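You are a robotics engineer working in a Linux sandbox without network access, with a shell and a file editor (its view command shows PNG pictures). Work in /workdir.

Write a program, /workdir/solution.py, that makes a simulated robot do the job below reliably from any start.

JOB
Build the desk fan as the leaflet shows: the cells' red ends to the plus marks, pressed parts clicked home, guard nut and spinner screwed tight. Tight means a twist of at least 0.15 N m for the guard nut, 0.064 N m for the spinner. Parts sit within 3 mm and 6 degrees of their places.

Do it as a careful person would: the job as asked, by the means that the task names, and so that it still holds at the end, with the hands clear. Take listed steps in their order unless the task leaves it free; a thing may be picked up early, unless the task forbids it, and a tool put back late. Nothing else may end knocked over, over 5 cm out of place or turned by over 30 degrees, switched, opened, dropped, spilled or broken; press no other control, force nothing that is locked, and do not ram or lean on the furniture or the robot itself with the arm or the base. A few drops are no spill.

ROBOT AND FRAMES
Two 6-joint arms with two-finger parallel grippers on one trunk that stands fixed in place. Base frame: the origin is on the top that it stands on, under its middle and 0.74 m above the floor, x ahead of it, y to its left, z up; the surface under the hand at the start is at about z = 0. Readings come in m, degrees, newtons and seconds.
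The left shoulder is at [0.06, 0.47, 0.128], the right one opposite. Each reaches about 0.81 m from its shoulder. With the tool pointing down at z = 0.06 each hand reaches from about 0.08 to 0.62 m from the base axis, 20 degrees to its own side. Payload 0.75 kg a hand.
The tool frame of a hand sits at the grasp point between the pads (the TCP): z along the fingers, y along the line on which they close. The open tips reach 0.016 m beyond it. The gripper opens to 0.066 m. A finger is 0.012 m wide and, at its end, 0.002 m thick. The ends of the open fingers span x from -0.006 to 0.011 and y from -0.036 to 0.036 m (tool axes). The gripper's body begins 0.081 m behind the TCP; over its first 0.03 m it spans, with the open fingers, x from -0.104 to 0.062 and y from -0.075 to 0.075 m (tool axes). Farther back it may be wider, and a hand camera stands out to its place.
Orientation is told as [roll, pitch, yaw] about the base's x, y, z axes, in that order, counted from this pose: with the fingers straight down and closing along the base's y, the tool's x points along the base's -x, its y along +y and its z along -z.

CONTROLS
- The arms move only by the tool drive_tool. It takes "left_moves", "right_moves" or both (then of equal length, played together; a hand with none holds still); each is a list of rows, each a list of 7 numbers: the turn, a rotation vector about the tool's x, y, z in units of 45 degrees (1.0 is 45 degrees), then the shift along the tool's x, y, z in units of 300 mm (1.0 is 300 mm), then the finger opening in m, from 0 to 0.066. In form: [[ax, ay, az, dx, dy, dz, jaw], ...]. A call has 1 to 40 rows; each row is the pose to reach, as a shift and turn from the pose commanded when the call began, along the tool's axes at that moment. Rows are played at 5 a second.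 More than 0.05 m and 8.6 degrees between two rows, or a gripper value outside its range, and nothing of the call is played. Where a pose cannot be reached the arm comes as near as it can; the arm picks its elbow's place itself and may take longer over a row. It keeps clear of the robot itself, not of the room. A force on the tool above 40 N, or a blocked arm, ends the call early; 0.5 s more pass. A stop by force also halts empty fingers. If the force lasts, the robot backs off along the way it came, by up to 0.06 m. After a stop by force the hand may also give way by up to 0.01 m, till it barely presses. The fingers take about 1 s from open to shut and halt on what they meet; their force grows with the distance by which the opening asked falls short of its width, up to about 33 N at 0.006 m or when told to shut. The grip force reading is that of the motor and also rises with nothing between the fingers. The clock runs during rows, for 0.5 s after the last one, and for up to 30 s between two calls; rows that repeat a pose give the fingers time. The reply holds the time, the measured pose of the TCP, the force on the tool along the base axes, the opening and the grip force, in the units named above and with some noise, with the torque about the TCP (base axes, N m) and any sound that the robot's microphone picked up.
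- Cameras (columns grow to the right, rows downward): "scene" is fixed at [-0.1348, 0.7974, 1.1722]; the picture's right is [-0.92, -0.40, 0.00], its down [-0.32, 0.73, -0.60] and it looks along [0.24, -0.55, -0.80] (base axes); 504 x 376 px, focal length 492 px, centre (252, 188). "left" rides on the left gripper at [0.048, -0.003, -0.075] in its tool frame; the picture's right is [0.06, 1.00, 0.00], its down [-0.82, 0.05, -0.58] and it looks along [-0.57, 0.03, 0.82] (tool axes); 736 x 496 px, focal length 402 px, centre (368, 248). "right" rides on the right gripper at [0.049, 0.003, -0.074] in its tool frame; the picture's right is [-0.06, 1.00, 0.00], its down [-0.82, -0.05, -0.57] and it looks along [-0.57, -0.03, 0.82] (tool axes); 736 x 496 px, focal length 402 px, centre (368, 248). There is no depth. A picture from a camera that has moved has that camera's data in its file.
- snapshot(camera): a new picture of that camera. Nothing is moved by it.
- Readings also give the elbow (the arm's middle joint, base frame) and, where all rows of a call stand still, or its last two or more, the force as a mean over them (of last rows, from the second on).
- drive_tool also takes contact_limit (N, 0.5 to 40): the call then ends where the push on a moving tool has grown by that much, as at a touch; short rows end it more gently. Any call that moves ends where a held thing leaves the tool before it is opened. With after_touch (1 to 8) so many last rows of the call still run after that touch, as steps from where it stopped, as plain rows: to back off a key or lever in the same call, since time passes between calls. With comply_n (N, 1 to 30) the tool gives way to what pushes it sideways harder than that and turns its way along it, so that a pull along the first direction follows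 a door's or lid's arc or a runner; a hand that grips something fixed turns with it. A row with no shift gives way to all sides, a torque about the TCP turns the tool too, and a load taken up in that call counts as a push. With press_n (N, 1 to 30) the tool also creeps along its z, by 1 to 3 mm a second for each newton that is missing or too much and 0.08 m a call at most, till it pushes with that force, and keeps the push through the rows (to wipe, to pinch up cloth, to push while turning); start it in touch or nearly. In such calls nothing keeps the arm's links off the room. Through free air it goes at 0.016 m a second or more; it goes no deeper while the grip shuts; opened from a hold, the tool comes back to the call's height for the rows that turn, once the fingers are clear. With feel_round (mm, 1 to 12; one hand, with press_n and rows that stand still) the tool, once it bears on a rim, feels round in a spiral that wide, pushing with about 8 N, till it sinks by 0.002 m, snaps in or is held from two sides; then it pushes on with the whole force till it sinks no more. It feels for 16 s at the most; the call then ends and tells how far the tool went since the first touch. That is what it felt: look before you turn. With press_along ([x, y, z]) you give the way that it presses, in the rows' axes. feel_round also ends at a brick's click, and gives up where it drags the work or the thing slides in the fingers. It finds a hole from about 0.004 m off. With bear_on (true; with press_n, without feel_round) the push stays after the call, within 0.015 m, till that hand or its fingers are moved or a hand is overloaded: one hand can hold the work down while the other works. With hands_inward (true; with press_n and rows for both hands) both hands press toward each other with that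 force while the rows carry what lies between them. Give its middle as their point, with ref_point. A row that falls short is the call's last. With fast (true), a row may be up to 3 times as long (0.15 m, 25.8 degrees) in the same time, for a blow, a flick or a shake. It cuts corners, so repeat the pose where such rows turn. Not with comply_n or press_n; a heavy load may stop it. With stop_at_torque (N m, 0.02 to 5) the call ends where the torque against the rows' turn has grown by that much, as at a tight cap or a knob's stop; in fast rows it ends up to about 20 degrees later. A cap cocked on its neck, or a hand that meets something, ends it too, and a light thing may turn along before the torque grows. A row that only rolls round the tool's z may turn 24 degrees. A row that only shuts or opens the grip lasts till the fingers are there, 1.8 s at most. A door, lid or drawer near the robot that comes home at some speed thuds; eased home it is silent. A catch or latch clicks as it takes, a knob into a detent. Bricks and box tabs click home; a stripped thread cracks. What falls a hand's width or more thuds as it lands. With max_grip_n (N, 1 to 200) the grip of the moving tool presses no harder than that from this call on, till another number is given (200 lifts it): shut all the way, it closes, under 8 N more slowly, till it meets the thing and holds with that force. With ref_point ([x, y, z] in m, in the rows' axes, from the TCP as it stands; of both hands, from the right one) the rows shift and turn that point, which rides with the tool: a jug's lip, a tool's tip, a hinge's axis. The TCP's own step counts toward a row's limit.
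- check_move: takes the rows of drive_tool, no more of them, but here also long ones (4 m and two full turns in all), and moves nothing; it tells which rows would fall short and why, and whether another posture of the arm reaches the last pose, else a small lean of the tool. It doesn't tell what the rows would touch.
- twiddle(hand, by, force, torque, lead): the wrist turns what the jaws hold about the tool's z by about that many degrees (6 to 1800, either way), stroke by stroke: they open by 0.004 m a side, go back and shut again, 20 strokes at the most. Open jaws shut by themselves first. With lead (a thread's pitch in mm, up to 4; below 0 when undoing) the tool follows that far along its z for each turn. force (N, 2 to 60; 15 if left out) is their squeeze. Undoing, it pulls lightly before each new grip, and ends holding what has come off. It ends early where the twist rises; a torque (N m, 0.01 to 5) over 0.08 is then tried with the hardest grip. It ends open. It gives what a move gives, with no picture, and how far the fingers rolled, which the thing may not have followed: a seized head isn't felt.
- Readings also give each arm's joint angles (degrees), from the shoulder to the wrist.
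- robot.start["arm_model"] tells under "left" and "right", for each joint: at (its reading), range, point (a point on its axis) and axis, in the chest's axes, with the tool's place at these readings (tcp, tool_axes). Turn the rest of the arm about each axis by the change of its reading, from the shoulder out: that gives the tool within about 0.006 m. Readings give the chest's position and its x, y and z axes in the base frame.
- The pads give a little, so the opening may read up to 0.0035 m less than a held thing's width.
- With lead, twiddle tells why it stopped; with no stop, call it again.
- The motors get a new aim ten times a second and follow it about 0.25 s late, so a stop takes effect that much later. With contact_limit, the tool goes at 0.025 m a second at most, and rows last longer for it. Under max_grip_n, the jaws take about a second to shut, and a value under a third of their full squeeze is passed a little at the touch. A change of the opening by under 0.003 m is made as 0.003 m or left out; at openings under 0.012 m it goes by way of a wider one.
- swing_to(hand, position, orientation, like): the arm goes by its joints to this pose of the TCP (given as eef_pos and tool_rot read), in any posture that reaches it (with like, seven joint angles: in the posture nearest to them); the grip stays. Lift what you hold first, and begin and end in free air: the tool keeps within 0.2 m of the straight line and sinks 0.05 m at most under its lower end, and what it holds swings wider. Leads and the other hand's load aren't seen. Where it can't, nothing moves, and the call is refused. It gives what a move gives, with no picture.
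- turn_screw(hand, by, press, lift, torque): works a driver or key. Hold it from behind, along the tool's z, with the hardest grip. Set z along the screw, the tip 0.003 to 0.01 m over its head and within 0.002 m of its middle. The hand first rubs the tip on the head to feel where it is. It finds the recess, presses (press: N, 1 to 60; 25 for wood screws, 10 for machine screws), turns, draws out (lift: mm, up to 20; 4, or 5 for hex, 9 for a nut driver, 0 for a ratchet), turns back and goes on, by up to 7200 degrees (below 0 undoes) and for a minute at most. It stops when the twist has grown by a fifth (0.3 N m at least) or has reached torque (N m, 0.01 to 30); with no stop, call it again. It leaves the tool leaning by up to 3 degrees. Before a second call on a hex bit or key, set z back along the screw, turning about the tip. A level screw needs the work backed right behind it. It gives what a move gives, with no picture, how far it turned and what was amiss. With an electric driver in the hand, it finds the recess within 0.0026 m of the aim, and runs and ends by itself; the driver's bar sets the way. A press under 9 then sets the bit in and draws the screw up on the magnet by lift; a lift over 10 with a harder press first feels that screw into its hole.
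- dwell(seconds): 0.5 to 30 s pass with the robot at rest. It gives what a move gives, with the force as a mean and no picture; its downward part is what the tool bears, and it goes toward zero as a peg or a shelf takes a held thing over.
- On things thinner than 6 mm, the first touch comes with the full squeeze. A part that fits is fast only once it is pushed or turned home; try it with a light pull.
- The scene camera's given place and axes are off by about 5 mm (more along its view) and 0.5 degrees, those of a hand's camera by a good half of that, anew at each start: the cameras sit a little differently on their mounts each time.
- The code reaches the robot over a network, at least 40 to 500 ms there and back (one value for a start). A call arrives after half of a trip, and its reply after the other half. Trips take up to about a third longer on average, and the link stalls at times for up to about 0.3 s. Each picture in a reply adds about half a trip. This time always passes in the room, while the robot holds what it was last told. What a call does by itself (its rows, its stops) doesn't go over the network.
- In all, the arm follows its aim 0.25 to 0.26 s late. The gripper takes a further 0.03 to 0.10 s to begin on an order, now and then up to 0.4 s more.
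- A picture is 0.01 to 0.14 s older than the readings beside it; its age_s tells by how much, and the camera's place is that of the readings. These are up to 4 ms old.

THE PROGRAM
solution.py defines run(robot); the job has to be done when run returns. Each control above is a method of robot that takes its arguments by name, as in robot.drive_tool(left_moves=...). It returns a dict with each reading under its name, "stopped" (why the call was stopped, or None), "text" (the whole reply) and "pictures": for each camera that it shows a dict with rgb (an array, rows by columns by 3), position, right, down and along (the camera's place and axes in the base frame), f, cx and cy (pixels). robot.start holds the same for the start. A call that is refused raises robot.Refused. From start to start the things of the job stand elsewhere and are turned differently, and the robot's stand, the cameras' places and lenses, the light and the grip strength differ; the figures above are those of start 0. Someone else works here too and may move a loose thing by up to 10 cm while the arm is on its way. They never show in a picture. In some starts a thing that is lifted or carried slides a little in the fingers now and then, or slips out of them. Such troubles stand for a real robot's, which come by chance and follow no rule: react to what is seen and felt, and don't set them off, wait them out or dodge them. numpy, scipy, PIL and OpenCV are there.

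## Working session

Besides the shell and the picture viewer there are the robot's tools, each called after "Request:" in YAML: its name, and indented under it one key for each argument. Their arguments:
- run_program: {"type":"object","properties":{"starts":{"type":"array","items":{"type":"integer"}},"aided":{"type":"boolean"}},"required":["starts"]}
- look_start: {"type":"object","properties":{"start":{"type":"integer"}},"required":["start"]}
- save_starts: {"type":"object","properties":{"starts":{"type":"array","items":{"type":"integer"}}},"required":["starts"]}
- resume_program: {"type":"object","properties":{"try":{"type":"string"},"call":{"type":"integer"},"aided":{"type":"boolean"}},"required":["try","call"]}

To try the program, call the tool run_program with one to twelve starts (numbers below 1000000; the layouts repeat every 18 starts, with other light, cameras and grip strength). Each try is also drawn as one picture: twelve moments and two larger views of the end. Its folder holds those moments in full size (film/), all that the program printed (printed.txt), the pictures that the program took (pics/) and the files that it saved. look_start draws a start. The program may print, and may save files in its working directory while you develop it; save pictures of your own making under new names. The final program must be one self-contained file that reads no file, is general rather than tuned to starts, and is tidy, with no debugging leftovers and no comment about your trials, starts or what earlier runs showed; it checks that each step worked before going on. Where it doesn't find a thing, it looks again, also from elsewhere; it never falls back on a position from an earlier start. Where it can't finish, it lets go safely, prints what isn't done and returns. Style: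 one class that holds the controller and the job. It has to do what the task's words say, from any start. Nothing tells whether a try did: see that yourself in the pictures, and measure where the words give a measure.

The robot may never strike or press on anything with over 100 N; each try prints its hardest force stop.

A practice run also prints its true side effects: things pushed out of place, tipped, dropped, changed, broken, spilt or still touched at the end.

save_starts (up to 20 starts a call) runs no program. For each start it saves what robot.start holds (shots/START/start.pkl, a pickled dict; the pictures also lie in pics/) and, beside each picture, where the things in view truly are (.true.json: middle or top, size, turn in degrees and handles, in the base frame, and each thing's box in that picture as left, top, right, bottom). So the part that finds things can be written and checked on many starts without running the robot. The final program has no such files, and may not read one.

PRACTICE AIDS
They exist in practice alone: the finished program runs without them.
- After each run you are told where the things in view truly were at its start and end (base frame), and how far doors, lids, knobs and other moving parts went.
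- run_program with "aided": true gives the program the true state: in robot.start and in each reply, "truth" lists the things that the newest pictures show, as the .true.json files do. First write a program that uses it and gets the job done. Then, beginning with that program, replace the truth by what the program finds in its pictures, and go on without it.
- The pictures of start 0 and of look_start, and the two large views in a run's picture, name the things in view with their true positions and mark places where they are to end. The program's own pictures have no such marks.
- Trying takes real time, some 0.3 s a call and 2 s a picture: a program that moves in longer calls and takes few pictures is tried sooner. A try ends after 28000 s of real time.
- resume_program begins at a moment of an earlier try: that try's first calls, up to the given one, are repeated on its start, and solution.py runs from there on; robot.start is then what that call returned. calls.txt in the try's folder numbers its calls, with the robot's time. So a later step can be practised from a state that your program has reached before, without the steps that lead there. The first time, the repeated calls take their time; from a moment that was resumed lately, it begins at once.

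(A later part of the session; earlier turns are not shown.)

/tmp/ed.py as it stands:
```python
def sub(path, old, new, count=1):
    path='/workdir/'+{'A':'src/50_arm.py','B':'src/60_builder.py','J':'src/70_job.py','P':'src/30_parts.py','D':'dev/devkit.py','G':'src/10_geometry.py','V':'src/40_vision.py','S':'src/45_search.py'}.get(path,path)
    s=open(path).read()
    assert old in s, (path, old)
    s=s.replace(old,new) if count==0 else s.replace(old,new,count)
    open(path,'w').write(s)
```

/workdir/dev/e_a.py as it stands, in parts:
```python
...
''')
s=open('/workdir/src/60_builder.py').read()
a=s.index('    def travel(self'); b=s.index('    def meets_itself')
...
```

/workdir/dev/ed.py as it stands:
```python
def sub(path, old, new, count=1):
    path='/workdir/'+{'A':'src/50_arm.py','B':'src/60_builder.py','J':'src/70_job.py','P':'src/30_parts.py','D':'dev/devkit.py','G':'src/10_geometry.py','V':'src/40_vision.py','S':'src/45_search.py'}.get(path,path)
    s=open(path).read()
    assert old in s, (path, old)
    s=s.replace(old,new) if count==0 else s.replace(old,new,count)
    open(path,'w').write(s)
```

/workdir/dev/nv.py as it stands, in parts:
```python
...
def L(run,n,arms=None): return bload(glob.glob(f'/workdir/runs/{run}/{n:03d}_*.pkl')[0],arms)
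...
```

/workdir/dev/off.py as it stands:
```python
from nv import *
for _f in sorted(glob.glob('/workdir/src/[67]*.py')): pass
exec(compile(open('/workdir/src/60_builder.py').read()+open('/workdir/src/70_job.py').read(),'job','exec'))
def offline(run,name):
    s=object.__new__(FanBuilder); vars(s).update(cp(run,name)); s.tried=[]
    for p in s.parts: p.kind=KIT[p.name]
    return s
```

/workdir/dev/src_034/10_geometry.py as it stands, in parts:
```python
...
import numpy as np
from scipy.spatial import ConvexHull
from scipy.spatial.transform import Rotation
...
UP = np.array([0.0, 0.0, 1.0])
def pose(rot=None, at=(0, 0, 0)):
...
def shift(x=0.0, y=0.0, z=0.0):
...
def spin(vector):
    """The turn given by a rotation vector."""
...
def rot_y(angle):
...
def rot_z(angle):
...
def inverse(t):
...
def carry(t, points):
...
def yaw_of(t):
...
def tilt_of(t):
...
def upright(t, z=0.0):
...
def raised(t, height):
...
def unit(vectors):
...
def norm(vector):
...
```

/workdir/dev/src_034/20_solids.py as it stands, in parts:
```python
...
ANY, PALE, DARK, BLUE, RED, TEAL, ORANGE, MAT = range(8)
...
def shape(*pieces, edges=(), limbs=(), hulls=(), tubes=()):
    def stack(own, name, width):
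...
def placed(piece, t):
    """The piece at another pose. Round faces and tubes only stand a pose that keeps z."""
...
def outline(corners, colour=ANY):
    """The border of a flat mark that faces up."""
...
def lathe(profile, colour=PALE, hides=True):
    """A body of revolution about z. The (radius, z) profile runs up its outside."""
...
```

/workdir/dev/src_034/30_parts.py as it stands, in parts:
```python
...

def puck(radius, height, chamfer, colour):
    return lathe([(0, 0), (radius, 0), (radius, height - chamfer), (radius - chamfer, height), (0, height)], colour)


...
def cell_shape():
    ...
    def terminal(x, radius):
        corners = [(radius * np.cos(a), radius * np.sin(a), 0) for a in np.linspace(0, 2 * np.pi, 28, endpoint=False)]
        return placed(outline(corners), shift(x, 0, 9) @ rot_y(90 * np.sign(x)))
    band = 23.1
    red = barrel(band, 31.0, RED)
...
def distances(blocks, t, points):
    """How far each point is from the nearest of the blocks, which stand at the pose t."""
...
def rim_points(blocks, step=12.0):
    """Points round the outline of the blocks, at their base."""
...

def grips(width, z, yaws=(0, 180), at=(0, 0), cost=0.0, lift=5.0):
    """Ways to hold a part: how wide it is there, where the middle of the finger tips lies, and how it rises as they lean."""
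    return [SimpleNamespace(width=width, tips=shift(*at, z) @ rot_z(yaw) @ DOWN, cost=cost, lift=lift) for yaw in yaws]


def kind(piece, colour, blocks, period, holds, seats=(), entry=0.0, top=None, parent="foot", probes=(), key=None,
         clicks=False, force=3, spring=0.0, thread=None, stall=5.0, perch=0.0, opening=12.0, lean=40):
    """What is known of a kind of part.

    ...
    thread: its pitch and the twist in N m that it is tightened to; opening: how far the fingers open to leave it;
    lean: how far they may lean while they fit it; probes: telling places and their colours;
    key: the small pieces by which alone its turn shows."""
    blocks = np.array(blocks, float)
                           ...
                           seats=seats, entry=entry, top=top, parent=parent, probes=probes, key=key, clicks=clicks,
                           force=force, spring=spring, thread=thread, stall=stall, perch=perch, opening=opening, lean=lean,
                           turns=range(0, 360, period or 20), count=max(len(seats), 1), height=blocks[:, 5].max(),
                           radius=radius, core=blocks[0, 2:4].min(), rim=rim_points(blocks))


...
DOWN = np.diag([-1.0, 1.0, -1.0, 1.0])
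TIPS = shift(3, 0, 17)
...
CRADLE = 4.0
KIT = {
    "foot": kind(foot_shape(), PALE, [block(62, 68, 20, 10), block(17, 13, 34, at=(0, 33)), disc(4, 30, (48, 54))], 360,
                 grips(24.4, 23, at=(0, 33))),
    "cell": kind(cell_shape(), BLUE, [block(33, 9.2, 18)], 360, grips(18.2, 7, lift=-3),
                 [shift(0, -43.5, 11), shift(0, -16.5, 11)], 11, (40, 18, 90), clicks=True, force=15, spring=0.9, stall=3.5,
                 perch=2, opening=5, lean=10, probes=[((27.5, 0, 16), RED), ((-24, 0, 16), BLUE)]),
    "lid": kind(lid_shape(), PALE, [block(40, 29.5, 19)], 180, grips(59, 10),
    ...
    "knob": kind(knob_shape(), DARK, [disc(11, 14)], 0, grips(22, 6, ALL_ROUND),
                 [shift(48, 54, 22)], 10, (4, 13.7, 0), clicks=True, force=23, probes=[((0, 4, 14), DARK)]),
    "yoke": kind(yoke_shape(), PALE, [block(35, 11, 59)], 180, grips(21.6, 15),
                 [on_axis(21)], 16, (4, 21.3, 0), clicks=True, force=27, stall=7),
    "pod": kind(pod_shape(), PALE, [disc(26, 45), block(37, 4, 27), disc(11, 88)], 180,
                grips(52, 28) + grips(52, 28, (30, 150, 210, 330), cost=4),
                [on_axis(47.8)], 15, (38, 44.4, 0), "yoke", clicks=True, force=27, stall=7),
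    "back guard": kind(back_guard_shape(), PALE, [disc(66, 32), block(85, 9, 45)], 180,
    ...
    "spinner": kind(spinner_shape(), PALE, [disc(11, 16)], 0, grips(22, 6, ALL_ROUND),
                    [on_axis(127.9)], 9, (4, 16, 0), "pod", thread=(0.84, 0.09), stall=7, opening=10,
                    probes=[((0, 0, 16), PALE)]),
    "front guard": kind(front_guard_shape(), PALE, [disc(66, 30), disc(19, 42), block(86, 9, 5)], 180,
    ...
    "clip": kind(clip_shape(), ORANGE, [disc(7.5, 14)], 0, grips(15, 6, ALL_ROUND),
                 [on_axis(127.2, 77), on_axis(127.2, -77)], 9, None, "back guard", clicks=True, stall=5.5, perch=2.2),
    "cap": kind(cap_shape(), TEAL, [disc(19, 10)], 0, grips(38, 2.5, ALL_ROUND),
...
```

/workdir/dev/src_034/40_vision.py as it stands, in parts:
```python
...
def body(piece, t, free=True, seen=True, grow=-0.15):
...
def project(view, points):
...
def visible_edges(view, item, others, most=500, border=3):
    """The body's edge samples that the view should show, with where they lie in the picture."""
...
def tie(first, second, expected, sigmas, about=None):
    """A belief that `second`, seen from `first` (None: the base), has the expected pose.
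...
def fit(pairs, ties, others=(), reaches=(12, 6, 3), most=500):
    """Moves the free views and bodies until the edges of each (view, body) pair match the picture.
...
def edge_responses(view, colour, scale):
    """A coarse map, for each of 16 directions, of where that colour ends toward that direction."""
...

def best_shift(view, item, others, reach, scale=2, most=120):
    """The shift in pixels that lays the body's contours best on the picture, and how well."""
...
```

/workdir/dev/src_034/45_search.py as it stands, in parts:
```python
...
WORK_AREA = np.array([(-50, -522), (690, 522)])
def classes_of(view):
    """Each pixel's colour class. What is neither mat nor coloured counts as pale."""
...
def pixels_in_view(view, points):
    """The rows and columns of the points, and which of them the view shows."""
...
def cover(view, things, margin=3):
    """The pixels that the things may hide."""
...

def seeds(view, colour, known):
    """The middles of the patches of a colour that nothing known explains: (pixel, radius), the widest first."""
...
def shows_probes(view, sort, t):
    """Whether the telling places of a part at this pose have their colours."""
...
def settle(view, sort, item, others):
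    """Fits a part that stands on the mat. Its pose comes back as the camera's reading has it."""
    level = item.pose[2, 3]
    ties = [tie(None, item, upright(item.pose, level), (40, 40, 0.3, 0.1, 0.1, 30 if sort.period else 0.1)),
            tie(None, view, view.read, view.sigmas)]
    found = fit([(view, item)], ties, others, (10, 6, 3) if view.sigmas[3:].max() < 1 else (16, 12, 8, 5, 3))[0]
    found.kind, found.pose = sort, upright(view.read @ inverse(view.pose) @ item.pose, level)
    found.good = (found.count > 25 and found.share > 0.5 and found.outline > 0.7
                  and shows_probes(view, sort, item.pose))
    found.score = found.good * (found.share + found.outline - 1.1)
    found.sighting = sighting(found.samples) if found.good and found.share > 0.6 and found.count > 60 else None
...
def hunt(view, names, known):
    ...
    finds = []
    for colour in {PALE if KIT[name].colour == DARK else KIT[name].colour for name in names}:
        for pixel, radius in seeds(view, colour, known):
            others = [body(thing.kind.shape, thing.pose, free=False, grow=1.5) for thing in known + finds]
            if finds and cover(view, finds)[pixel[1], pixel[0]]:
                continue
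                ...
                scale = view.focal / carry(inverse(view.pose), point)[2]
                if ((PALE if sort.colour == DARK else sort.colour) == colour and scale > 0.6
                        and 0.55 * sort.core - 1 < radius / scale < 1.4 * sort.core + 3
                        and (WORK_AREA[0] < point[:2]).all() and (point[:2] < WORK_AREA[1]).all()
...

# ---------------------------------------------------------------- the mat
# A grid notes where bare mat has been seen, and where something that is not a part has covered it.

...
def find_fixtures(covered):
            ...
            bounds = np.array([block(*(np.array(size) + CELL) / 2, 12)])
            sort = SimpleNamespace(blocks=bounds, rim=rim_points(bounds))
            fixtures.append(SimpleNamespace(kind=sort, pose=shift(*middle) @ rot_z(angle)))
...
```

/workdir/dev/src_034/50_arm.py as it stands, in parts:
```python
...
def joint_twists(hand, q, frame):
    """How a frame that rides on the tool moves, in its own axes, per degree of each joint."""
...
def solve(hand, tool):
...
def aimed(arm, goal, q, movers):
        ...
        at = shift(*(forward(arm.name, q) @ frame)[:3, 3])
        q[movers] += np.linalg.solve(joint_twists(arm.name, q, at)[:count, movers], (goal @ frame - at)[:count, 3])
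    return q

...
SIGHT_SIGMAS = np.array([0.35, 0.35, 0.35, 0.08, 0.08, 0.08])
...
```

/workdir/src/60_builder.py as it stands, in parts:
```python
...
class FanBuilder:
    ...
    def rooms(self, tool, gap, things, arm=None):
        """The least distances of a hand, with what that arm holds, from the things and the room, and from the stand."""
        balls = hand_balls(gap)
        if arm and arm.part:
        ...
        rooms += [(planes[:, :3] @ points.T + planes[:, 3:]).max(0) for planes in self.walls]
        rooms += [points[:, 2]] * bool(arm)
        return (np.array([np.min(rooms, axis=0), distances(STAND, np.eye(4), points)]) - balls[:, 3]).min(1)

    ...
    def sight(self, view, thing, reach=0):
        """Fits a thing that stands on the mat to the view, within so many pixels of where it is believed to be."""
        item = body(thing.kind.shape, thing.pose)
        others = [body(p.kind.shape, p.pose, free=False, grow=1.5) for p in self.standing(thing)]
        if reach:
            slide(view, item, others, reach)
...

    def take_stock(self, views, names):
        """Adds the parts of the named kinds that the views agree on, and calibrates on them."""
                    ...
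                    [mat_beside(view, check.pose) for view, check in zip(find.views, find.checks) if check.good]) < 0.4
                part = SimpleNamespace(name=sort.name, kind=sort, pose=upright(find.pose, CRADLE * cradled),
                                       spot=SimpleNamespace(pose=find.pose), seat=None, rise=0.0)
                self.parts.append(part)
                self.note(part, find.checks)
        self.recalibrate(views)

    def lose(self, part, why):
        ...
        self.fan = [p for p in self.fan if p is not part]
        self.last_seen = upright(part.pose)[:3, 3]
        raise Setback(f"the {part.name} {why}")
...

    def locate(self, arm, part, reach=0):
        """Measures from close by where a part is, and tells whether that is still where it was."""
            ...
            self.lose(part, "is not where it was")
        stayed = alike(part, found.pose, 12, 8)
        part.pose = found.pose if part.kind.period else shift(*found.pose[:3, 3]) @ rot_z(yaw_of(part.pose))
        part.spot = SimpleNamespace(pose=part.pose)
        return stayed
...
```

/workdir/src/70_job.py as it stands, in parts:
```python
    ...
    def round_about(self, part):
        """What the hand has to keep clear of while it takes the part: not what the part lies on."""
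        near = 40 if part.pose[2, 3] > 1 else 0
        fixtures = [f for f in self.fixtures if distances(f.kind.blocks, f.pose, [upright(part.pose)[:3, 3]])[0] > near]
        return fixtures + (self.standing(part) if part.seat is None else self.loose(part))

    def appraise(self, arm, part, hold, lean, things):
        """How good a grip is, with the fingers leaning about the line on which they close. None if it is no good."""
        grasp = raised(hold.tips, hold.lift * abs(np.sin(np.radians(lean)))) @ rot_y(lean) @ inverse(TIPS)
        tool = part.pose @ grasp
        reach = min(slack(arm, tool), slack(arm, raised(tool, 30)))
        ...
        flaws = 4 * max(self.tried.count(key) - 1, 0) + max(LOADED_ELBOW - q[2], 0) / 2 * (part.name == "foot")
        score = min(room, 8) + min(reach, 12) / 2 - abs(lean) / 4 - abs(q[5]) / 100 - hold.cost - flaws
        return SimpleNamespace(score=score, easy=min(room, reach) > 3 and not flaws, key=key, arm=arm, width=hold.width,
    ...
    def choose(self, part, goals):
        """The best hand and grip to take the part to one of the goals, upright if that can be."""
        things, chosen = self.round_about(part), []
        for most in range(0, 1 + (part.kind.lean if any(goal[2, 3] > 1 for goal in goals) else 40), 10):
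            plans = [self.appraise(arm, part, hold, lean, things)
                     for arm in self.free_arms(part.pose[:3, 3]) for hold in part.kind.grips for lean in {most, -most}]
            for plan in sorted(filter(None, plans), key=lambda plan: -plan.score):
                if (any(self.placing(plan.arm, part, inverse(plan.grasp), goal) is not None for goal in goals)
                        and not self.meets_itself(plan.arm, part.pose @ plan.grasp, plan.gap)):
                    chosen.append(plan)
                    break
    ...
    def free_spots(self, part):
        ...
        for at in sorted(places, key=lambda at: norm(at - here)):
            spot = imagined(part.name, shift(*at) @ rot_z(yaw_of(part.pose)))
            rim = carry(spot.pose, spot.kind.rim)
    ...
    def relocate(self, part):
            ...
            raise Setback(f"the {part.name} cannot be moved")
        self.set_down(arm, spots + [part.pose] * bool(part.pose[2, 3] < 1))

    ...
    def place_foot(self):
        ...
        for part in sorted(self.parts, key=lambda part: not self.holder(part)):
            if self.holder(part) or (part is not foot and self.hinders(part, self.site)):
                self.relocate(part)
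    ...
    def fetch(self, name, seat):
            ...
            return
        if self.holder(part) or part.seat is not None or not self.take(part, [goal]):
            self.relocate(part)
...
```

```bash
cd /workdir/dev; cat > e_c.py <<'EOF'
from ed import sub
sub('G','from scipy.spatial import ConvexHull','from scipy.ndimage import gaussian_filter, map_coordinates\nfrom scipy.spatial import ConvexHull')
s=open('/workdir/src/40_vision.py').read()
a=s.index('def best_shift(')
s=s[:a]+'''def shift_worths(view, item, others, reach, scale=2, most=120):
    """How well the body's contours lie on the picture, for each shift by a multiple of `scale` pixels."""
    samples, span = visible_edges(view, item, others, 4 * most), int(np.ceil(reach / scale))
    index = np.flatnonzero(samples.contour & (samples.colours != ANY))
    total = np.zeros((2 * span + 1, 2 * span + 1), np.float32)
    if len(index) < 12:
        return total
    index = index[np.linspace(0, len(index) - 1, min(most, len(index))).astype(int)]
    headings = np.round(np.arctan2(*samples.normals[index, ::-1].T) * 8 / np.pi).astype(int) % 16
    for colour, heading, (x, y) in zip(samples.colours[index], headings, ((samples.pixels[index] + 0.5) / scale).astype(int)):
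        x0, y0 = max(x - span, 0), max(y - span, 0)
        patch = edge_responses(view, colour, scale)[heading, y0:y + span + 1, x0:x + span + 1]
        total[y0 - y + span:, x0 - x + span:][:patch.shape[0], :patch.shape[1]] += patch
    return total / 255 / len(index)


def best_shift(view, item, others, reach):
    """The shift in pixels that lays the body's contours best on the picture, and how well."""
    worths = shift_worths(view, item, others, reach)
    row, column = np.unravel_index(worths.argmax(), worths.shape)
    return (np.array([column, row]) - len(worths) // 2) * 2.0 * worths.any(), float(worths.max())


'''
open('/workdir/src/40_vision.py','w').write(s)
sub('S','''# ---------------------------------------------------------------- the mat
''','''# ---------------------------------------------------------------- fallen parts
# A part that has been dropped may lie on its side, lean on something or rest on the fan.

def lattice(low, high, step):
    return np.stack(np.meshgrid(*map(np.arange, low, high, (step,) * 3), indexing="ij"), -1).astype(float)


def fallen(t):
    return tilt_of(t) > 0.01 or t[2, 3] > CRADLE + 0.01


def anyhow(sort, item, mm, degrees):
    """A belief that a part lies about as it does. A round one has no cause to turn about its axis."""
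    turns = np.where([sort.name == "cell", False, not sort.period], 0.1, degrees)
    return tie(None, item, item.pose, np.r_[mm, mm, mm, turns], shift(*sort.shape.middle))


def hue(sort):
    return PALE if sort.colour == DARK else sort.colour


def suspects(views, sort, known, near):
    """The places where the views agree on the part's colour and no known thing explains it, the likeliest first."""
    space, votes = lattice((*WORK_AREA[0], 6), (*WORK_AREA[1], 190), 6), -1
    for view in views:
        classes, (at, shown) = classes_of(view), pixels_in_view(view, space.reshape(-1, 3))
        unknown = cover(view, [thing for thing in known if hue(thing.kind) == hue(sort)]) == 0
        votes = votes + np.where(classes == MAT, -9, (classes == hue(sort)) & unknown)[at] * shown
    heap = gaussian_filter(np.maximum(votes, 0.0).reshape(space.shape[:3]), min(sort.radius, 30) / 12)
    heap = np.minimum(heap, 0.3) * np.exp(heap / 10 - np.linalg.norm((space - near)[..., :2], axis=3) / 150) * (heap > 0.1)
    while heap.any():
        place = space.reshape(-1, 3)[heap.argmax()]
        heap[np.linalg.norm(space - place, axis=3) < 30 + sort.radius] = 0
        yield place


def lying_poses(views, sort, point):
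    """The poses near a point in which a part's contours lie best on all the views, the best first."""
    span, scale = min(12 + sort.radius / 2, 30), 2 if sort.radius < 20 else 4
    shifts = lattice((-span,) * 3, (span + 1,) * 3, scale / 1.4).reshape(-1, 3)
    moves = [(project(view, point + shifts) - project(view, point)).T[::-1] / scale for view in views]
    heart, options = shift(*-sort.shape.edges[:, :3].mean(0)), []
    for yaw, tilt, turn in product(range(0, max(sort.period, 180), 20), range(-sort.topple, sort.topple + 1, 20),
                                   range(0, sort.period % 360 or 1, 20)):
        item, total = body(sort.shape, shift(*point) @ rot_z(yaw) @ rot_y(tilt) @ rot_z(turn) @ heart), 0
        for view, move in zip(views, moves):
            worths = shift_worths(view, item, [], min(np.abs(move).max(), 40) * scale, scale, 60)
            total = total + map_coordinates(worths, move + len(worths) // 2, order=0)
        options.append((total.max(), shift(*shifts[total.argmax()]) @ item.pose))
    return [t for _, t in sorted(options, key=lambda option: -option[0])]


def fit_lying(views, sort, t, others):
    """Fits a part in any pose to several views at once."""
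    item = body(sort.shape, t)
    ties = [tie(None, view, view.read, view.sigmas) for view in views]
    finds = fit([(view, item) for view in views], ties + [anyhow(sort, item, 6, 15)], others, (10, 7, 5, 3), most=200)
    for view in views:
        view.pose = view.read.copy()
    marks = sorted((found.share + found.outline) / 2 for found in finds if found.count > 25)[-3:]
    return SimpleNamespace(kind=sort, pose=item.pose, score=np.mean(marks) * (len(marks) > 1) if marks else 0.0)


# ---------------------------------------------------------------- the mat
''')
sub('S','''    for colour in {PALE if KIT[name].colour == DARK else KIT[name].colour for name in names}:''','''    for colour in {hue(KIT[name]) for name in names}:''')
sub('S','''                if ((PALE if sort.colour == DARK else sort.colour) == colour and scale > 0.6
''','''                if (hue(sort) == colour and scale > 0.6
''')
sub('S','''            sort = SimpleNamespace(blocks=bounds, rim=rim_points(bounds))''','''            sort = SimpleNamespace(blocks=bounds, rim=rim_points(bounds), colour=DARK)''')
sub('P','opening=12.0, lean=40):','opening=12.0, lean=10,\n         topple=40, rescues=()):')
sub('P','''                           turns=range''','''                           topple=topple, rescues=list(rescues),
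                           turns=range''')
sub('P','''clicks=True, force=23, probes=[((0, 4, 14), DARK)]),''','''clicks=True, force=23, topple=120, probes=[((0, 4, 14), DARK)]),''')
sub('P','''(4, 21.3, 0), clicks=True, force=27, stall=7),''','''(4, 21.3, 0), clicks=True, force=27, stall=7, topple=120),''')
sub('P','''"yoke", clicks=True, force=27, stall=7),''','''"yoke", clicks=True, force=27, stall=7, topple=120),''')
sub('P','''stall=7, opening=10,
''','''stall=7, opening=10, topple=120,
''')
sub('P','''stall=5.5, perch=2.2),''','''stall=5.5, perch=2.2,
                 topple=120),''')
EOF
python e_c.py; cat > t89.py <<'EOF'
from t88 import *
from off import *
def case(d):
    s=offline(d.run,d.cp); views=[L(d.run,n) for n in d.shots]
    for v in views: v.sigmas=1.8*SIGHT_SIGMAS
    for f in s.fixtures: f.kind.colour=DARK
    return s,views
if __name__=='__main__':
    tiles=[]
    for d in drops():
        if d.name in sys.argv[1].split(',') and (d.tilt>5 or d.where=='fan' or len(sys.argv)>2):
            s,views=case(d); sort=KIT[d.name]; t0=time.time(); known=s.standing()+s.fixtures
            sus=[p for p,_ in zip(suspects(views,sort,known,s.last_seen),range(3))]
            print(d.run,d.name,d.tilt,d.centre,'sus',[(p-d.centre).round().astype(int).tolist() for p in sus],'%.0fs'%(time.time()-t0))
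            others=[body(p.kind.shape,p.pose,free=False,grow=1.5) for p in s.standing()]
            for p in sus[:2]:
                P=lying_poses(views,sort,p); F=[fit_lying(views,sort,t,others) for t in P[:8]]
                print('    ',' '.join('%.2f/%.0f/%.0f'%(f.score,tilt_of(f.pose),norm(carry(f.pose,sort.shape.middle)-d.centre)) for f in F),'%.0fs'%(time.time()-t0))
EOF
export OMP_NUM_THREADS=1; (python t89.py cell,clip,spinner,lid,knob > /tmp/a.txt 2>&1 &  python t89.py pod,yoke > /tmp/b.txt 2>&1; wait); cut -c1-170 /tmp/a.txt /tmp/b.txt
```

```text
035_start360 cell 158 [257.  25.  29.] sus [[-7, 35, 31], [11, 5, -23], [-13, -31, 25]] 1s
     0.90/7/3 0.93/3/2 0.77/1/7 0.78/3/7 0.92/1/2 0.92/5/2 0.76/6/7 0.78/4/7 3s
     0.93/3/3 0.93/0/2 0.93/1/2 0.93/13/3 0.93/5/3 0.61/18/22 0.78/3/7 0.93/0/3 5s
035_start360 spinner 90 [ 173. -252.   11.] sus [[-1, -6, 1], [53, -90, 19], [-79, -108, 49]] 1s
     0.90/89/5 0.89/90/5 0.88/90/5 0.90/90/5 0.91/90/5 0.89/90/5 0.68/29/3 0.62/18/3 3s
     0.47/91/117 0.54/53/118 0.53/93/116 0.58/5/117 0.55/75/116 0.59/5/117 0.57/85/117 0.59/112/117 5s
035_start360 clip 180 [ 323. -170.    7.] sus [[-1, -4, -1], [59, 260, 23], [161, 38, 65]] 1s
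     0.85/12/5 0.85/12/5 0.86/12/5 0.86/12/5 0.86/12/5 0.86/12/5 0.86/12/5 0.85/12/5 3s
     0.83/99/293 0.83/100/293 0.82/101/293 0.84/97/293 0.90/8/293 0.83/99/293 0.90/7/293 0.90/8/293 4s
035_start361 cell 0 [211.  40.  29.] sus [[-9, -4, -11], [-3, 20, 49]] 1s
     0.93/0/6 0.93/1/6 0.93/0/6 0.94/7/6 0.94/4/6 0.75/1/5 0.93/7/6 0.93/4/6 3s
     0.93/0/6 0.72/14/7 0.95/7/6 0.93/4/6 0.71/8/5 0.93/0/6 0.93/4/6 0.79/6/5 5s
035_start362 cell 0 [240.  99.  29.] sus [[-2, 3, -5]] 1s
     0.94/1/1 0.94/1/1 0.94/1/1 0.94/7/1 0.94/4/1 0.71/1/8 0.94/1/2 0.71/1/8 3s
035_start363 lid 19 [111. 167.  17.] sus [[13, -5, -11], [7, 7, 73], [-71, -89, 103]] 1s
     0.98/19/7 0.98/19/7 0.98/19/7 0.98/19/7 0.98/19/7 0.98/19/7 0.98/19/7 0.98/19/7 5s
     0.43/45/30 0.44/38/29 0.98/19/7 0.18/40/48 0.98/19/7 0.98/19/7 0.98/19/7 0.97/19/7 9s
035_start363 clip 88 [ 291. -249.    7.] sus [[1, -9, 5], [235, 123, 41]] 1s
     0.89/87/8 0.91/87/7 0.94/93/8 0.89/90/8 0.89/88/8 0.91/87/7 0.78/13/8 0.91/87/7 2s
     0.00/120/263 0.00/81/272 0.00/58/265 0.00/120/270 0.00/61/268 0.00/121/270 0.00/79/273 0.00/101/270 4s
035_start364 spinner 90 [ 390. -303.   11.] sus [[-8, -3, 7], [10, 27, 175], [52, -15, 175]] 1s
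     0.94/90/2 0.89/90/2 0.92/90/2 0.89/90/2 0.59/11/3 0.70/42/2 0.59/11/2 0.59/11/2 3s
     0.42/113/192 0.41/120/191 0.33/74/190 0.31/131/186 0.38/64/190 0.50/33/187 0.35/108/197 0.35/71/190 4s
035_start364 clip 87 [ 458. -176.    7.] sus [[-4, 2, -1], [56, 68, 47]] 1s
     0.90/83/3 0.91/83/3 0.77/6/3 0.91/98/3 0.85/94/3 0.90/83/3 0.88/101/3 0.90/83/3 2s
     0.14/97/100 0.12/104/104 0.13/102/105 0.15/120/101 0.14/121/97 0.14/79/107 0.15/59/100 0.14/85/107 3s
035_start366 knob 0 [163.   2.   7.] sus [[-3, 4, 5], [69, -20, 95], [-75, -32, 179]] 1s
     0.94/1/2 0.94/1/2 0.93/1/2 0.93/1/2 0.93/1/2 0.93/1/2 0.93/1/2 0.93/1/2 3s
     0.48/64/117 0.47/116/116 0.47/65/117 0.51/66/119 0.45/117/117 0.50/113/116 0.45/118/116 0.44/64/115 5s
035_start360 pod 90 [ 247. -384.   26.] sus [[9, 54, -8], [-3, 30, 58], [3, -12, -20]] 1s
     0.46/113/34 0.57/98/36 0.58/98/36 0.49/116/33 0.58/98/36 0.57/98/36 0.47/117/33 0.47/124/32 18s
     0.34/7/35 0.34/7/35 0.34/7/35 0.34/7/35 0.33/1/40 0.33/1/40 0.33/1/40 0.33/1/40 34s
035_start361 pod 118 [ 222. -233.   23.] sus [[58, 11, -17], [40, 5, 49], [82, 59, 163]] 1s
     0.40/96/36 0.42/96/36 0.33/106/35 0.35/110/37 0.33/102/36 0.37/101/36 0.33/110/37 0.34/107/35 17s
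     0.42/106/25 0.42/104/25 0.40/104/25 0.28/21/33 0.34/17/35 0.42/104/25 0.30/26/37 0.41/106/25 31s
035_start361 yoke 90 [ 472. -265.   35.] sus [[48, -29, 151], [30, -11, -5], [78, 19, 115]] 1s
     0.12/42/138 0.06/62/130 0.14/19/147 0.18/124/157 0.27/76/170 0.13/61/132 0.14/106/154 0.13/60/150 11s
     0.92/90/3 0.91/89/3 0.56/103/6 0.59/99/5 0.92/89/3 0.42/91/15 0.43/65/3 0.24/115/10 20s
035_start362 yoke 108 [242. -53.  20.] sus [[-4, 23, -14], [62, 35, 166], [44, -25, -14]] 1s
     0.90/108/3 0.60/95/5 0.64/107/3 0.61/67/3 0.89/108/3 0.89/107/3 0.48/84/8 0.89/107/3 12s
     0.39/96/157 0.35/60/174 0.33/78/164 0.42/56/154 0.40/38/181 0.32/58/166 0.35/117/180 0.32/97/186 22s
035_start363 yoke 116 [192. -15.  33.] sus [[-14, 15, -3], [40, -27, 3], [-158, 45, 39]] 1s
     0.91/114/6 0.91/114/6 0.91/114/6 0.91/114/6 0.91/114/6 0.91/114/6 0.49/116/15 0.46/23/8 11s
     0.92/115/6 0.91/114/7 0.91/114/6 0.72/137/9 0.91/114/6 0.55/18/20 0.54/23/23 0.41/117/28 19s
035_start364 pod 90 [408.  16.  26.] sus [[-56, 2, 52], [-50, 14, 118], [-32, -10, -14]] 1s
     0.36/120/110 0.36/120/112 0.34/78/103 0.38/124/105 0.35/100/76 0.36/103/63 0.40/117/61 0.37/100/62 17s
     0.46/127/99 0.34/62/117 0.34/54/114 0.33/60/115 0.47/117/99 0.38/96/122 0.37/81/122 0.37/122/100 33s
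035_start364 yoke 0 [301.  -7.  49.] sus [[-3, 1, -13], [15, -5, 137], [63, 25, 101]] 1s
     0.93/0/4 0.91/0/4 0.91/0/4 0.91/0/4 0.91/0/4 0.91/0/4 0.91/0/4 0.91/0/4 9s
     0.34/82/146 0.29/78/117 0.34/116/128 0.43/120/139 0.34/81/142 0.25/82/123 0.36/122/120 0.31/99/128 19s
035_start366 pod 90 [ 289. -109.   26.] sus [[9, 91, 160], [-3, 61, -2], [51, 127, 118]] 1s
     0.42/118/170 0.38/120/169 0.45/100/180 0.39/119/170 0.35/120/169 0.37/120/169 0.37/99/185 0.39/100/178 16s
     0.49/119/43 0.51/119/43 0.51/120/43 0.62/98/45 0.56/93/45 0.61/98/44 0.54/88/46 0.47/120/43 31s
```

```bash
cd /workdir/dev; cat > e_d.py <<'EOF'
from ed import sub
s=open('/workdir/src/45_search.py').read()
a=s.index('    heap = gaussian_filter'); b=s.index('def lying_poses')
s=s[:a]+'''    heap = gaussian_filter(np.maximum(votes, 0.0).reshape(space.shape[:3]), min(sort.radius, 30) / 12, mode="constant")
    heap *= np.exp(-space[..., 2] / 150)
    peaks = (heap > 0.05) & (heap == maximum_filter(heap, 7))
    worth = np.minimum(heap[peaks], 0.5) * np.exp(-np.linalg.norm((space[peaks] - near)[:, :2], axis=1) / 150)
    return space[peaks][np.argsort(-worth)]


'''+s[b:]
open('/workdir/src/45_search.py','w').write(s)
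sub('G','gaussian_filter, map_coordinates','gaussian_filter, map_coordinates, maximum_filter')
EOF
python e_d.py; export OMP_NUM_THREADS=1; sed -i 's/for p in sus\[:2\]/for p in sus[:1]/' t89.py; (python t89.py cell,clip,spinner,lid,knob,yoke > /tmp/a.txt 2>&1 &  python t89.py pod > /tmp/b.txt 2>&1; wait); cut -c1-170 /tmp/a.txt /tmp/b.txt
```

```text
035_start360 cell 158 [257.  25.  29.] sus [[5, -1, -5]] 1s
     0.93/3/2 0.93/0/3 0.93/2/2 0.93/13/3 0.92/5/3 0.78/3/7 0.70/33/14 0.93/0/3 3s
035_start360 spinner 90 [ 173. -252.   11.] sus [[-1, 0, 1], [53, -90, 19], [-97, -180, 1]] 1s
     0.89/90/5 0.90/90/5 0.88/90/5 0.90/90/5 0.90/90/5 0.89/90/5 0.71/74/4 0.68/24/3 3s
035_start360 clip 180 [ 323. -170.    7.] sus [[-1, -4, 5], [77, 290, 5], [179, 38, 53]] 1s
     0.86/12/5 0.86/12/5 0.85/12/5 0.86/12/5 0.86/12/4 0.85/12/5 0.86/12/5 0.85/12/5 2s
035_start361 cell 0 [211.  40.  29.] sus [[3, -4, -5]] 0s
     0.93/0/6 0.93/1/6 0.93/0/6 0.93/7/6 0.94/4/6 0.74/1/4 0.75/1/4 0.74/1/4 2s
035_start361 yoke 90 [ 472. -265.   35.] sus [[0, -5, -11], [192, -59, 25], [198, 49, 13]] 0s
     0.92/89/3 0.92/90/3 0.58/101/5 0.92/89/3 0.53/85/14 0.43/100/10 0.46/88/15 0.31/115/9 10s
035_start362 yoke 108 [242. -53.  20.] sus [[26, -1, -2], [-28, 5, -2], [260, 95, 4]] 1s
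     0.61/107/3 0.90/108/3 0.58/98/4 0.60/67/3 0.90/108/3 0.55/91/5 0.61/106/4 0.90/108/3 10s
035_start362 cell 0 [240.  99.  29.] sus [[4, -3, -5]] 1s
     0.94/1/1 0.94/1/1 0.94/1/1 0.94/4/1 0.94/7/1 0.71/1/8 0.94/1/1 0.71/0/8 3s
035_start363 yoke 116 [192. -15.  33.] sus [[-20, -9, -15], [-194, 27, -9], [40, -21, 3]] 1s
     0.91/114/6 0.90/114/6 0.91/114/6 0.90/114/6 0.91/114/6 0.58/116/11 0.92/115/6 0.49/18/19 11s
035_start363 lid 19 [111. 167.  17.] sus [[7, 1, 7], [-77, -113, 85], [-47, 193, 7]] 1s
     0.98/19/7 0.98/19/7 0.98/19/7 0.98/19/7 0.98/19/7 0.98/19/7 0.98/19/7 0.98/19/7 5s
035_start363 clip 88 [ 291. -249.    7.] sus [[1, -9, 5], [235, 123, 41]] 0s
     0.89/87/8 0.91/87/7 0.94/93/8 0.89/90/8 0.89/88/8 0.91/87/7 0.78/13/8 0.91/87/7 2s
035_start364 yoke 0 [301.  -7.  49.] sus [[21, 7, -19], [201, -101, -25], [231, 43, -25]] 1s
     0.93/0/4 0.91/0/4 0.91/0/4 0.91/0/4 0.91/0/4 0.91/0/4 0.91/0/4 0.91/0/4 9s
035_start364 spinner 90 [ 390. -303.   11.] sus [[-2, 3, 1], [112, -51, 139], [58, -81, 169]] 1s
     0.89/90/2 0.94/90/2 0.89/90/2 0.92/90/2 0.59/11/3 0.59/11/3 0.70/42/2 0.65/85/4 2s
035_start364 clip 87 [ 458. -176.    7.] sus [[-4, 2, 5], [62, 74, 41]] 0s
     0.91/98/3 0.90/83/3 0.91/98/3 0.82/94/3 0.91/98/3 0.77/8/3 0.82/87/3 0.91/83/3 2s
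035_start366 knob 0 [163.   2.   7.] sus [[-3, 4, 5], [-93, 16, 107], [147, -68, 11]] 0s
     0.94/1/2 0.94/1/2 0.93/1/2 0.93/1/2 0.93/1/2 0.93/1/2 0.93/1/2 0.93/1/2 2s
035_start360 pod 90 [ 247. -384.   26.] sus [[-3, 18, -2], [-141, -48, -8], [147, 120, 100]] 1s
     0.89/90/5 0.46/113/34 0.89/90/5 0.89/90/5 0.52/124/4 0.53/115/8 0.39/117/21 0.47/110/5 15s
035_start361 pod 118 [ 222. -233.   23.] sus [[16, 5, 1], [292, 197, 1], [148, -31, 157]] 1s
     0.83/118/4 0.82/117/4 0.74/121/3 0.41/122/31 0.70/120/3 0.65/122/3 0.83/118/4 0.83/118/4 16s
035_start364 pod 90 [408.  16.  26.] sus [[-8, -22, 4], [76, -94, 4], [100, -22, 4]] 0s
     0.83/99/34 0.82/99/34 0.80/100/34 0.75/100/34 0.74/100/34 0.80/99/33 0.65/99/34 0.63/122/25 15s
035_start366 pod 90 [ 289. -109.   26.] sus [[-3, 19, -2], [159, 181, 4], [225, 109, -2]] 1s
     0.53/117/13 0.88/90/5 0.88/89/5 0.54/116/12 0.51/119/43 0.49/120/7 0.52/120/43 0.85/90/5 16s
```

```bash
cd /workdir/dev; cat > e_e.py <<'EOF'
from ed import sub
s=open('/workdir/src/45_search.py').read()
a=s.index('def anyhow('); b=s.index('def hue(')
s=s[:a]+'''def anyhow(sort, item, mm, degrees):
    """A belief that a part lies about as it does. A round one has no cause to turn about its axis."""
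    return tie(None, item, item.pose, np.r_[mm, mm, mm, np.where(sort.axis, 0.1, degrees)], shift(*sort.shape.middle))


def levelled(sort, t):
    """The pose of a round part, turned about its axis until its y lies level."""
    middle = shift(*sort.shape.middle)
    return max((t @ middle @ spin(angle * sort.axis) @ inverse(middle) for angle in range(0, 360, 3)),
               key=lambda turned: turned[2, 2] - abs(turned[2, 1]))


'''+s[b:]
a=s.index('def fit_lying('); b=s.index('# ---------------------------------------------------------------- the mat')
s=s[:a]+'''def fit_lying(views, sort, t, others):
    """Fits a part in any pose to several views at once: how well it fits, and its pose."""
    item = body(sort.shape, t)
    ties = [tie(None, view, view.read, view.sigmas) for view in views]
    finds = fit([(view, item) for view in views], ties + [anyhow(sort, item, 6, 15)], others, (10, 7, 5, 3), most=200)
    for view in views:
        view.pose = view.read.copy()
    marks = sorted((found.share + found.outline) / 2 for found in finds if found.count > 25)[-3:]
    return np.mean(marks) if len(marks) > 1 else 0.0, levelled(sort, item.pose)


def find_lying(views, sort, points, others):
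    """The pose of a part that lies near one of the points, or None."""
    for point in points:
        fits = [fit_lying(views, sort, t, others) for t in lying_poses(views, sort, point)[:8]]
        mark, t = max(fits, key=lambda found: found[0] - tilt_of(found[1]) / 5000)
        if mark > 0.72:
            return t
    return None


'''+s[b:]
open('/workdir/src/45_search.py','w').write(s)
sub('S','''    """Fits a part that stands on the mat. Its pose comes back as the camera's reading has it."""
    level = item.pose[2, 3]
    ties = [tie(None, item, upright(item.pose, level), (40, 40, 0.3, 0.1, 0.1, 30 if sort.period else 0.1)),
            tie(None, view, view.read, view.sigmas)]
''','''    """Fits a part that stands on the mat or has fallen. Its pose comes back as the camera's reading has it."""
    level, lying = item.pose[2, 3], fallen(item.pose)
    stands = tie(None, item, upright(item.pose, level), (40, 40, 0.3, 0.1, 0.1, 30 if sort.period else 0.1))
    ties = [anyhow(sort, item, 1.5, 2) if lying else stands, tie(None, view, view.read, view.sigmas)]
''')
sub('S','''    found.kind, found.pose = sort, upright(view.read @ inverse(view.pose) @ item.pose, level)
    found.good = (found.count > 25 and found.share > 0.5 and found.outline > 0.7
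                  and shows_probes(view, sort, item.pose))
''','''    seen = view.read @ inverse(view.pose) @ item.pose
    found.kind, found.pose = sort, seen if lying else upright(seen, level)
    found.good = found.count > 25 and found.share > 0.5 and (
        found.outline > 0.55 if lying else found.outline > 0.7 and shows_probes(view, sort, item.pose))
''')
# parts
sub('P','''def puck(radius, height, chamfer, colour):
    return lathe([(0, 0), (radius, 0), (radius, height - chamfer), (radius - chamfer, height), (0, height)], colour)
''','''def circle(radius):
    return [(radius * np.cos(a), radius * np.sin(a), 0) for a in np.linspace(0, 2 * np.pi, 28, endpoint=False)]


def puck(radius, height, chamfer, colour):
    """A round part with a chamfer round its top and a hole in its underside."""
    return shape(lathe([(0, 0), (radius, 0), (radius, height - chamfer), (radius - chamfer, height), (0, height)], colour),
                 placed(outline(circle(2.6)), rot_y(180)))
''')
sub('P','''        corners = [(radius * np.cos(a), radius * np.sin(a), 0) for a in np.linspace(0, 2 * np.pi, 28, endpoint=False)]
        return placed(outline(corners), shift(x, 0, 9) @ rot_y(90 * np.sign(x)))
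''','''        return placed(outline(circle(radius)), shift(x, 0, 9) @ rot_y(90 * np.sign(x)))

''')
sub('P','''def grips(width, z, yaws=(0, 180), at=(0, 0), cost=0.0, lift=5.0):
    """Ways to hold a part: how wide it is there, where the middle of the finger tips lies, and how it rises as they lean."""
    return [SimpleNamespace(width=width, tips=shift(*at, z) @ rot_z(yaw) @ DOWN, cost=cost, lift=lift) for yaw in yaws]
''','''def grips(width, z, yaws=(0, 180), at=(0, 0), cost=0.0, lift=5.0, depth=0.0):
    """Ways to hold a part: how wide it is there, and the point between the fingers about which they lean.

    That point rises by `lift` as they lean, and the tips reach beyond it by `depth`."""
    return [SimpleNamespace(width=width, tips=shift(*at, z) @ rot_z(yaw) @ DOWN, cost=cost, lift=lift, depth=depth)
            for yaw in yaws]
''')
sub('P','''lean=10,
         topple=40, rescues=()):''','''rescues=(),
         axis=(0, 0, 0)):''')
sub('P','''    lean: how far they may lean while they fit it; probes: telling places and their colours;
    key: the small pieces by which alone its turn shows."""''','''    probes: telling places and their colours; key: the small pieces by which alone its turn shows;
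    rescues: the grips that stand it up if it can topple; axis: the one about which it is round, if not z."""''')
sub('P','''opening=opening, lean=lean,
                           topple=topple, rescues=list(rescues),
''','''opening=opening,
                           rescues=list(rescues), topple=120 if rescues else 40, axis=np.array(axis if period else UP),
''')
sub('P','opening=5, lean=10, probes','opening=5, axis=(1, 0, 0), probes')
sub('P','''force=23, topple=120, probes=[((0, 4, 14), DARK)]),''','''force=23, probes=[((0, 4, 14), DARK)],
                 rescues=grips(22, 8, lift=0, depth=3)),''')
sub('P','''force=27, stall=7, topple=120),
    "pod"''','''force=27, stall=7,
                 rescues=[hold for x in (31, -31) for hold in grips(8, 37, (90, 270), (x, 0), lift=0, depth=5)]),
    "pod"''')
sub('P','''force=27, stall=7, topple=120),''','''force=27, stall=7,
                rescues=grips(52, 37, (60, 75, 90, 105, 120, 240, 255, 270, 285, 300), lift=0, depth=5)),''')
sub('P','''opening=10, topple=120,
                    probes=[((0, 0, 16), PALE)]),''','''opening=10,
                    probes=[((0, 0, 16), PALE)], rescues=grips(22, 9, lift=0, depth=3)),''')
sub('P','''                 topple=120),''','''                 rescues=grips(15, 8, lift=0, depth=2)),''')
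# arm
sub('A','''        q[movers] += np.linalg.solve(joint_twists(arm.name, q, at)[:count, movers], (goal @ frame - at)[:count, 3])
''','''        slopes = joint_twists(arm.name, q, at)[:count, movers]
        q[movers] += np.linalg.solve(slopes.T @ slopes + 0.2 * np.eye(count), slopes.T @ (goal @ frame - at)[:count, 3])
''')
# builder
sub('B','''        rooms += [points[:, 2]] * bool(arm)
''','''        rooms += [points[:, 2] if arm else np.where(balls[:, 3] < 20, np.inf, points[:, 2])]
''')
sub('B','''        """The least distances of a hand, with what that arm holds, from the things and the room, and from the stand."""
''','''        """The least distances of a hand from the things and the room, and from the stand.

        With an arm it is on its way, with what it holds; without, the fingers go for a grip and may near the mat."""
''')
sub('B','''        item = body(thing.kind.shape, thing.pose)
        others = [body(p.kind.shape, p.pose, free=False, grow=1.5) for p in self.standing(thing)]
''','''        item, others = body(thing.kind.shape, thing.pose), screens(self.standing(thing))
''')
sub('S','''            others = [body(thing.kind.shape, thing.pose, free=False, grow=1.5) for thing in known + finds]
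''','''            others = screens(known + finds)
''')
sub('S','''def seeds(view''','''def screens(things):
    """The things as bodies that only hide others."""
    return [body(thing.kind.shape, thing.pose, free=False, grow=1.5) for thing in things]


def seeds(view''')
sub('B','''                part = SimpleNamespace(name=sort.name, kind=sort, pose=upright(find.pose, CRADLE * cradled),
                                       spot=SimpleNamespace(pose=find.pose), seat=None, rise=0.0)
                self.parts.append(part)
                self.note(part, find.checks)
''','''                self.note(self.add(sort.name, upright(find.pose, CRADLE * cradled)), find.checks)
''')
sub('B','''    def take_stock(self''','''    def add(self, name, t):
        self.parts.append(SimpleNamespace(name=name, kind=KIT[name], pose=t, spot=SimpleNamespace(pose=t), seat=None, rise=0.0))
        return self.parts[-1]

    def take_stock(self''')
s=open('/workdir/src/60_builder.py').read()
a=s.index('        self.last_seen = upright(part.pose)'); b=s.index('    def locate(')
s=s[:a]+'''        middle = carry(part.pose, part.kind.shape.middle)
        drop = min([middle[2]] + [distances(p.kind.blocks, p.pose, [middle])[0] for p in self.fan])
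        self.last_seen = middle - UP * max(drop - part.kind.shape.middle[2], 0)
        raise Setback(f"the {part.name} {why}")

    def suspected(self, views, name):
        return list(suspects(views, KIT[name], self.standing() + self.fixtures, self.last_seen)[:2])

    def look_for(self, point, distance):
        """Looks round a point for the parts that are missing, however they may lie. Returns the views."""
        views = list(self.look_round(self.free_arms(point)[0], point, distance))
        for name in self.missing() if len(views) > 1 else ():
            t = find_lying(views, KIT[name], self.suspected(views, name) + [point], screens(self.standing()))
            if t is not None and (tilt_of(t) > 7 or t[2, 3] > CRADLE + 3):
                self.add(name, t)
        self.take_stock(views, self.missing())
        return views

    def search(self):
        """Looks for the parts that are missing: first round the place where one was lost, then everywhere."""
        for arm in [None] + self.free_arms(self.last_seen):
            if arm is None:
                views = self.look_for(self.last_seen, 300)
            else:
                views = self.sweep(arm, DETOURS[self.sweeps % len(DETOURS)])
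                self.take_stock(views, self.missing())
            for name in self.missing():
                for point in self.suspected(views, name):
                    if self.missing([name]):
                        self.look_for(point, 200 + KIT[name].radius)
            if not self.missing():
                return
        self.sweeps += 1
        raise Setback("not found: " + ", ".join(self.missing()))

'''+s[b:]
open('/workdir/src/60_builder.py','w').write(s)
sub('B','''        stayed = alike(part, found.pose, 12, 8)
        part.pose = found.pose if part.kind.period else shift(*found.pose[:3, 3]) @ rot_z(yaw_of(part.pose))
''','''        if fallen(part.pose):
            part.pose = found.pose
            return True
        stayed = alike(part, found.pose, 12, 8)
        part.pose = found.pose if part.kind.period else shift(*found.pose[:3, 3]) @ rot_z(yaw_of(part.pose))
''')
# job
sub('J','''        near = 40 if part.pose[2, 3] > 1 else 0
        fixtures = [f for f in self.fixtures if distances(f.kind.blocks, f.pose, [upright(part.pose)[:3, 3]])[0] > near]
        return fixtures + (self.standing(part) if part.seat is None else self.loose(part))
''','''        near, middle = 40 if part.pose[2, 3] > 1 else 0, carry(part.pose, part.kind.shape.middle)
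        fixtures = [f for f in self.fixtures if distances(f.kind.blocks, f.pose, [middle * (1, 1, 0)])[0] > near]
        fan = [p for p in self.fan if part.seat is None and distances(p.kind.blocks, p.pose, [middle])[0] > 5]
        return fixtures + fan + self.loose(part)
''')
sub('J','''        grasp = raised(hold.tips, hold.lift * abs(np.sin(np.radians(lean)))) @ rot_y(lean) @ inverse(TIPS)
''','''        grasp = raised(hold.tips, hold.lift * abs(np.sin(np.radians(lean)))) @ rot_y(lean) @ shift(z=hold.depth) @ inverse(TIPS)
''')
sub('J','''        score = min(room, 8)''','''        flaws += max(130 - tilt_of(tool), 0) / 2 + 30 * max(abs(tool[2, 1]) - 0.2, 0)
        score = min(room, 8)''')
sub('J','''        """The best hand and grip to take the part to one of the goals, upright if that can be."""
        things, chosen = self.round_about(part), []
        for most in range(0, 1 + (part.kind.lean if any(goal[2, 3] > 1 for goal in goals) else 40), 10):
            plans = [self.appraise(arm, part, hold, lean, things)
                     for arm in self.free_arms(part.pose[:3, 3]) for hold in part.kind.grips for lean in {most, -most}]
''','''        """The best hand and grip to take the part to one of the goals, upright if that can be.

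        A part that goes into the fan is held nearly upright; one that has toppled is held at a slant, to stand it up."""
        things, chosen, toppled = self.round_about(part), [], tilt_of(part.pose) > 45
        holds = part.kind.grips * (not toppled or part.kind.period > 0) + part.kind.rescues * toppled
        for most in range(30, 66, 5) if toppled else range(0, 11 if any(goal[2, 3] > 1 for goal in goals) else 41, 10):
            plans = [self.appraise(arm, part, hold, lean, things)
                     for arm in self.free_arms(part.pose[:3, 3]) for hold in holds for lean in {most, -most}]
''')
sub('J','''            spot = imagined(part.name, shift(*at) @ rot_z(yaw_of(part.pose)))''','''            spot = imagined(part.name, shift(*at) @ rot_z(yaw_of(part.pose) + 50 * len(spots)))''')
sub('J','''        self.set_down(arm, spots + [part.pose] * bool(part.pose[2, 3] < 1))''','''        self.set_down(arm, spots + [part.pose] * np.allclose(part.pose, upright(part.pose)))''')
sub('J','''        if self.holder(part) or part.seat is not None or not self.take(part, [goal]):''','''        if self.holder(part) or part.seat is not None or fallen(part.pose) or not self.take(part, [goal]):''')
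sub('J','''            if self.holder(part) or (part is not foot and self.hinders(part, self.site)):''','''            if self.holder(part) or (part is not foot and (fallen(part.pose) or self.hinders(part, self.site))):''')
EOF
python e_e.py && ./build.sh dev && cat > t90.py <<'EOF'
from t89 import *
for d in drops():
    if d.name in sys.argv[1].split(',') and (d.tilt>5 or d.where=='fan'):
        s,views=case(d); sort=KIT[d.name]; t0=time.time(); s.meets_itself=lambda *a:False
        t=find_lying(views,sort,s.suspected(views,d.name),screens(s.standing()))
        if t is None: print(d.run,d.name,'NOT FOUND'); continue
        part=s.add(d.name,t); spots=s.free_spots(part); p=s.choose(part,spots)
        print(d.run,d.name,d.tilt,'tilt %.0f'%tilt_of(t),'axis',t[:3,2].round(1),t[:3,3].round(),len(spots),'NONE' if p is None else '%s w%.0f lean %.0f slant %.0f y %.2f gap %.0f score %.1f %s q %s'%(p.arm.name,p.width,180-tilt_of(p.grasp),180-tilt_of(t@p.grasp),(t@p.grasp)[2,1],p.gap,p.score,p.easy,solve(p.arm.name,t@p.grasp).round()),'%.0fs'%(time.time()-t0),flush=True)
        if not sort.period and d.tilt>45:
            m=shift(*sort.shape.middle); print('     flip',[round(fit_lying(views,sort,t@m@rot_y(a)@inverse(m),[])[0],3) for a in (0,180)], 'hole seen in', [round(float(unit(v.pose[:3,3]-t[:3,3])@-t[:3,2]),2) for v in views])
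EOF
export OMP_NUM_THREADS=1; (python t90.py cell,clip,spinner,lid,knob,yoke > /tmp/a.txt 2>&1 &  python t90.py pod > /tmp/b.txt 2>&1; wait); cut -c1-220 /tmp/a.txt /tmp/b.txt
```

```text
2470 solution.py
Traceback (most recent call last):
  File "/workdir/dev/t90.py", line 7, in <module>
    part=s.add(d.name,t); spots=s.free_spots(part); p=s.choose(part,spots)
                                                      ~~~~~~~~^^^^^^^^^^^^
  File "job", line 606, in choose
TypeError: can't multiply sequence by non-int of type 'numpy.bool'
Traceback (most recent call last):
  File "/workdir/dev/t90.py", line 7, in <module>
    part=s.add(d.name,t); spots=s.free_spots(part); p=s.choose(part,spots)
                                                      ~~~~~~~~^^^^^^^^^^^^
  File "job", line 606, in choose
TypeError: can't multiply sequence by non-int of type 'numpy.bool'
```

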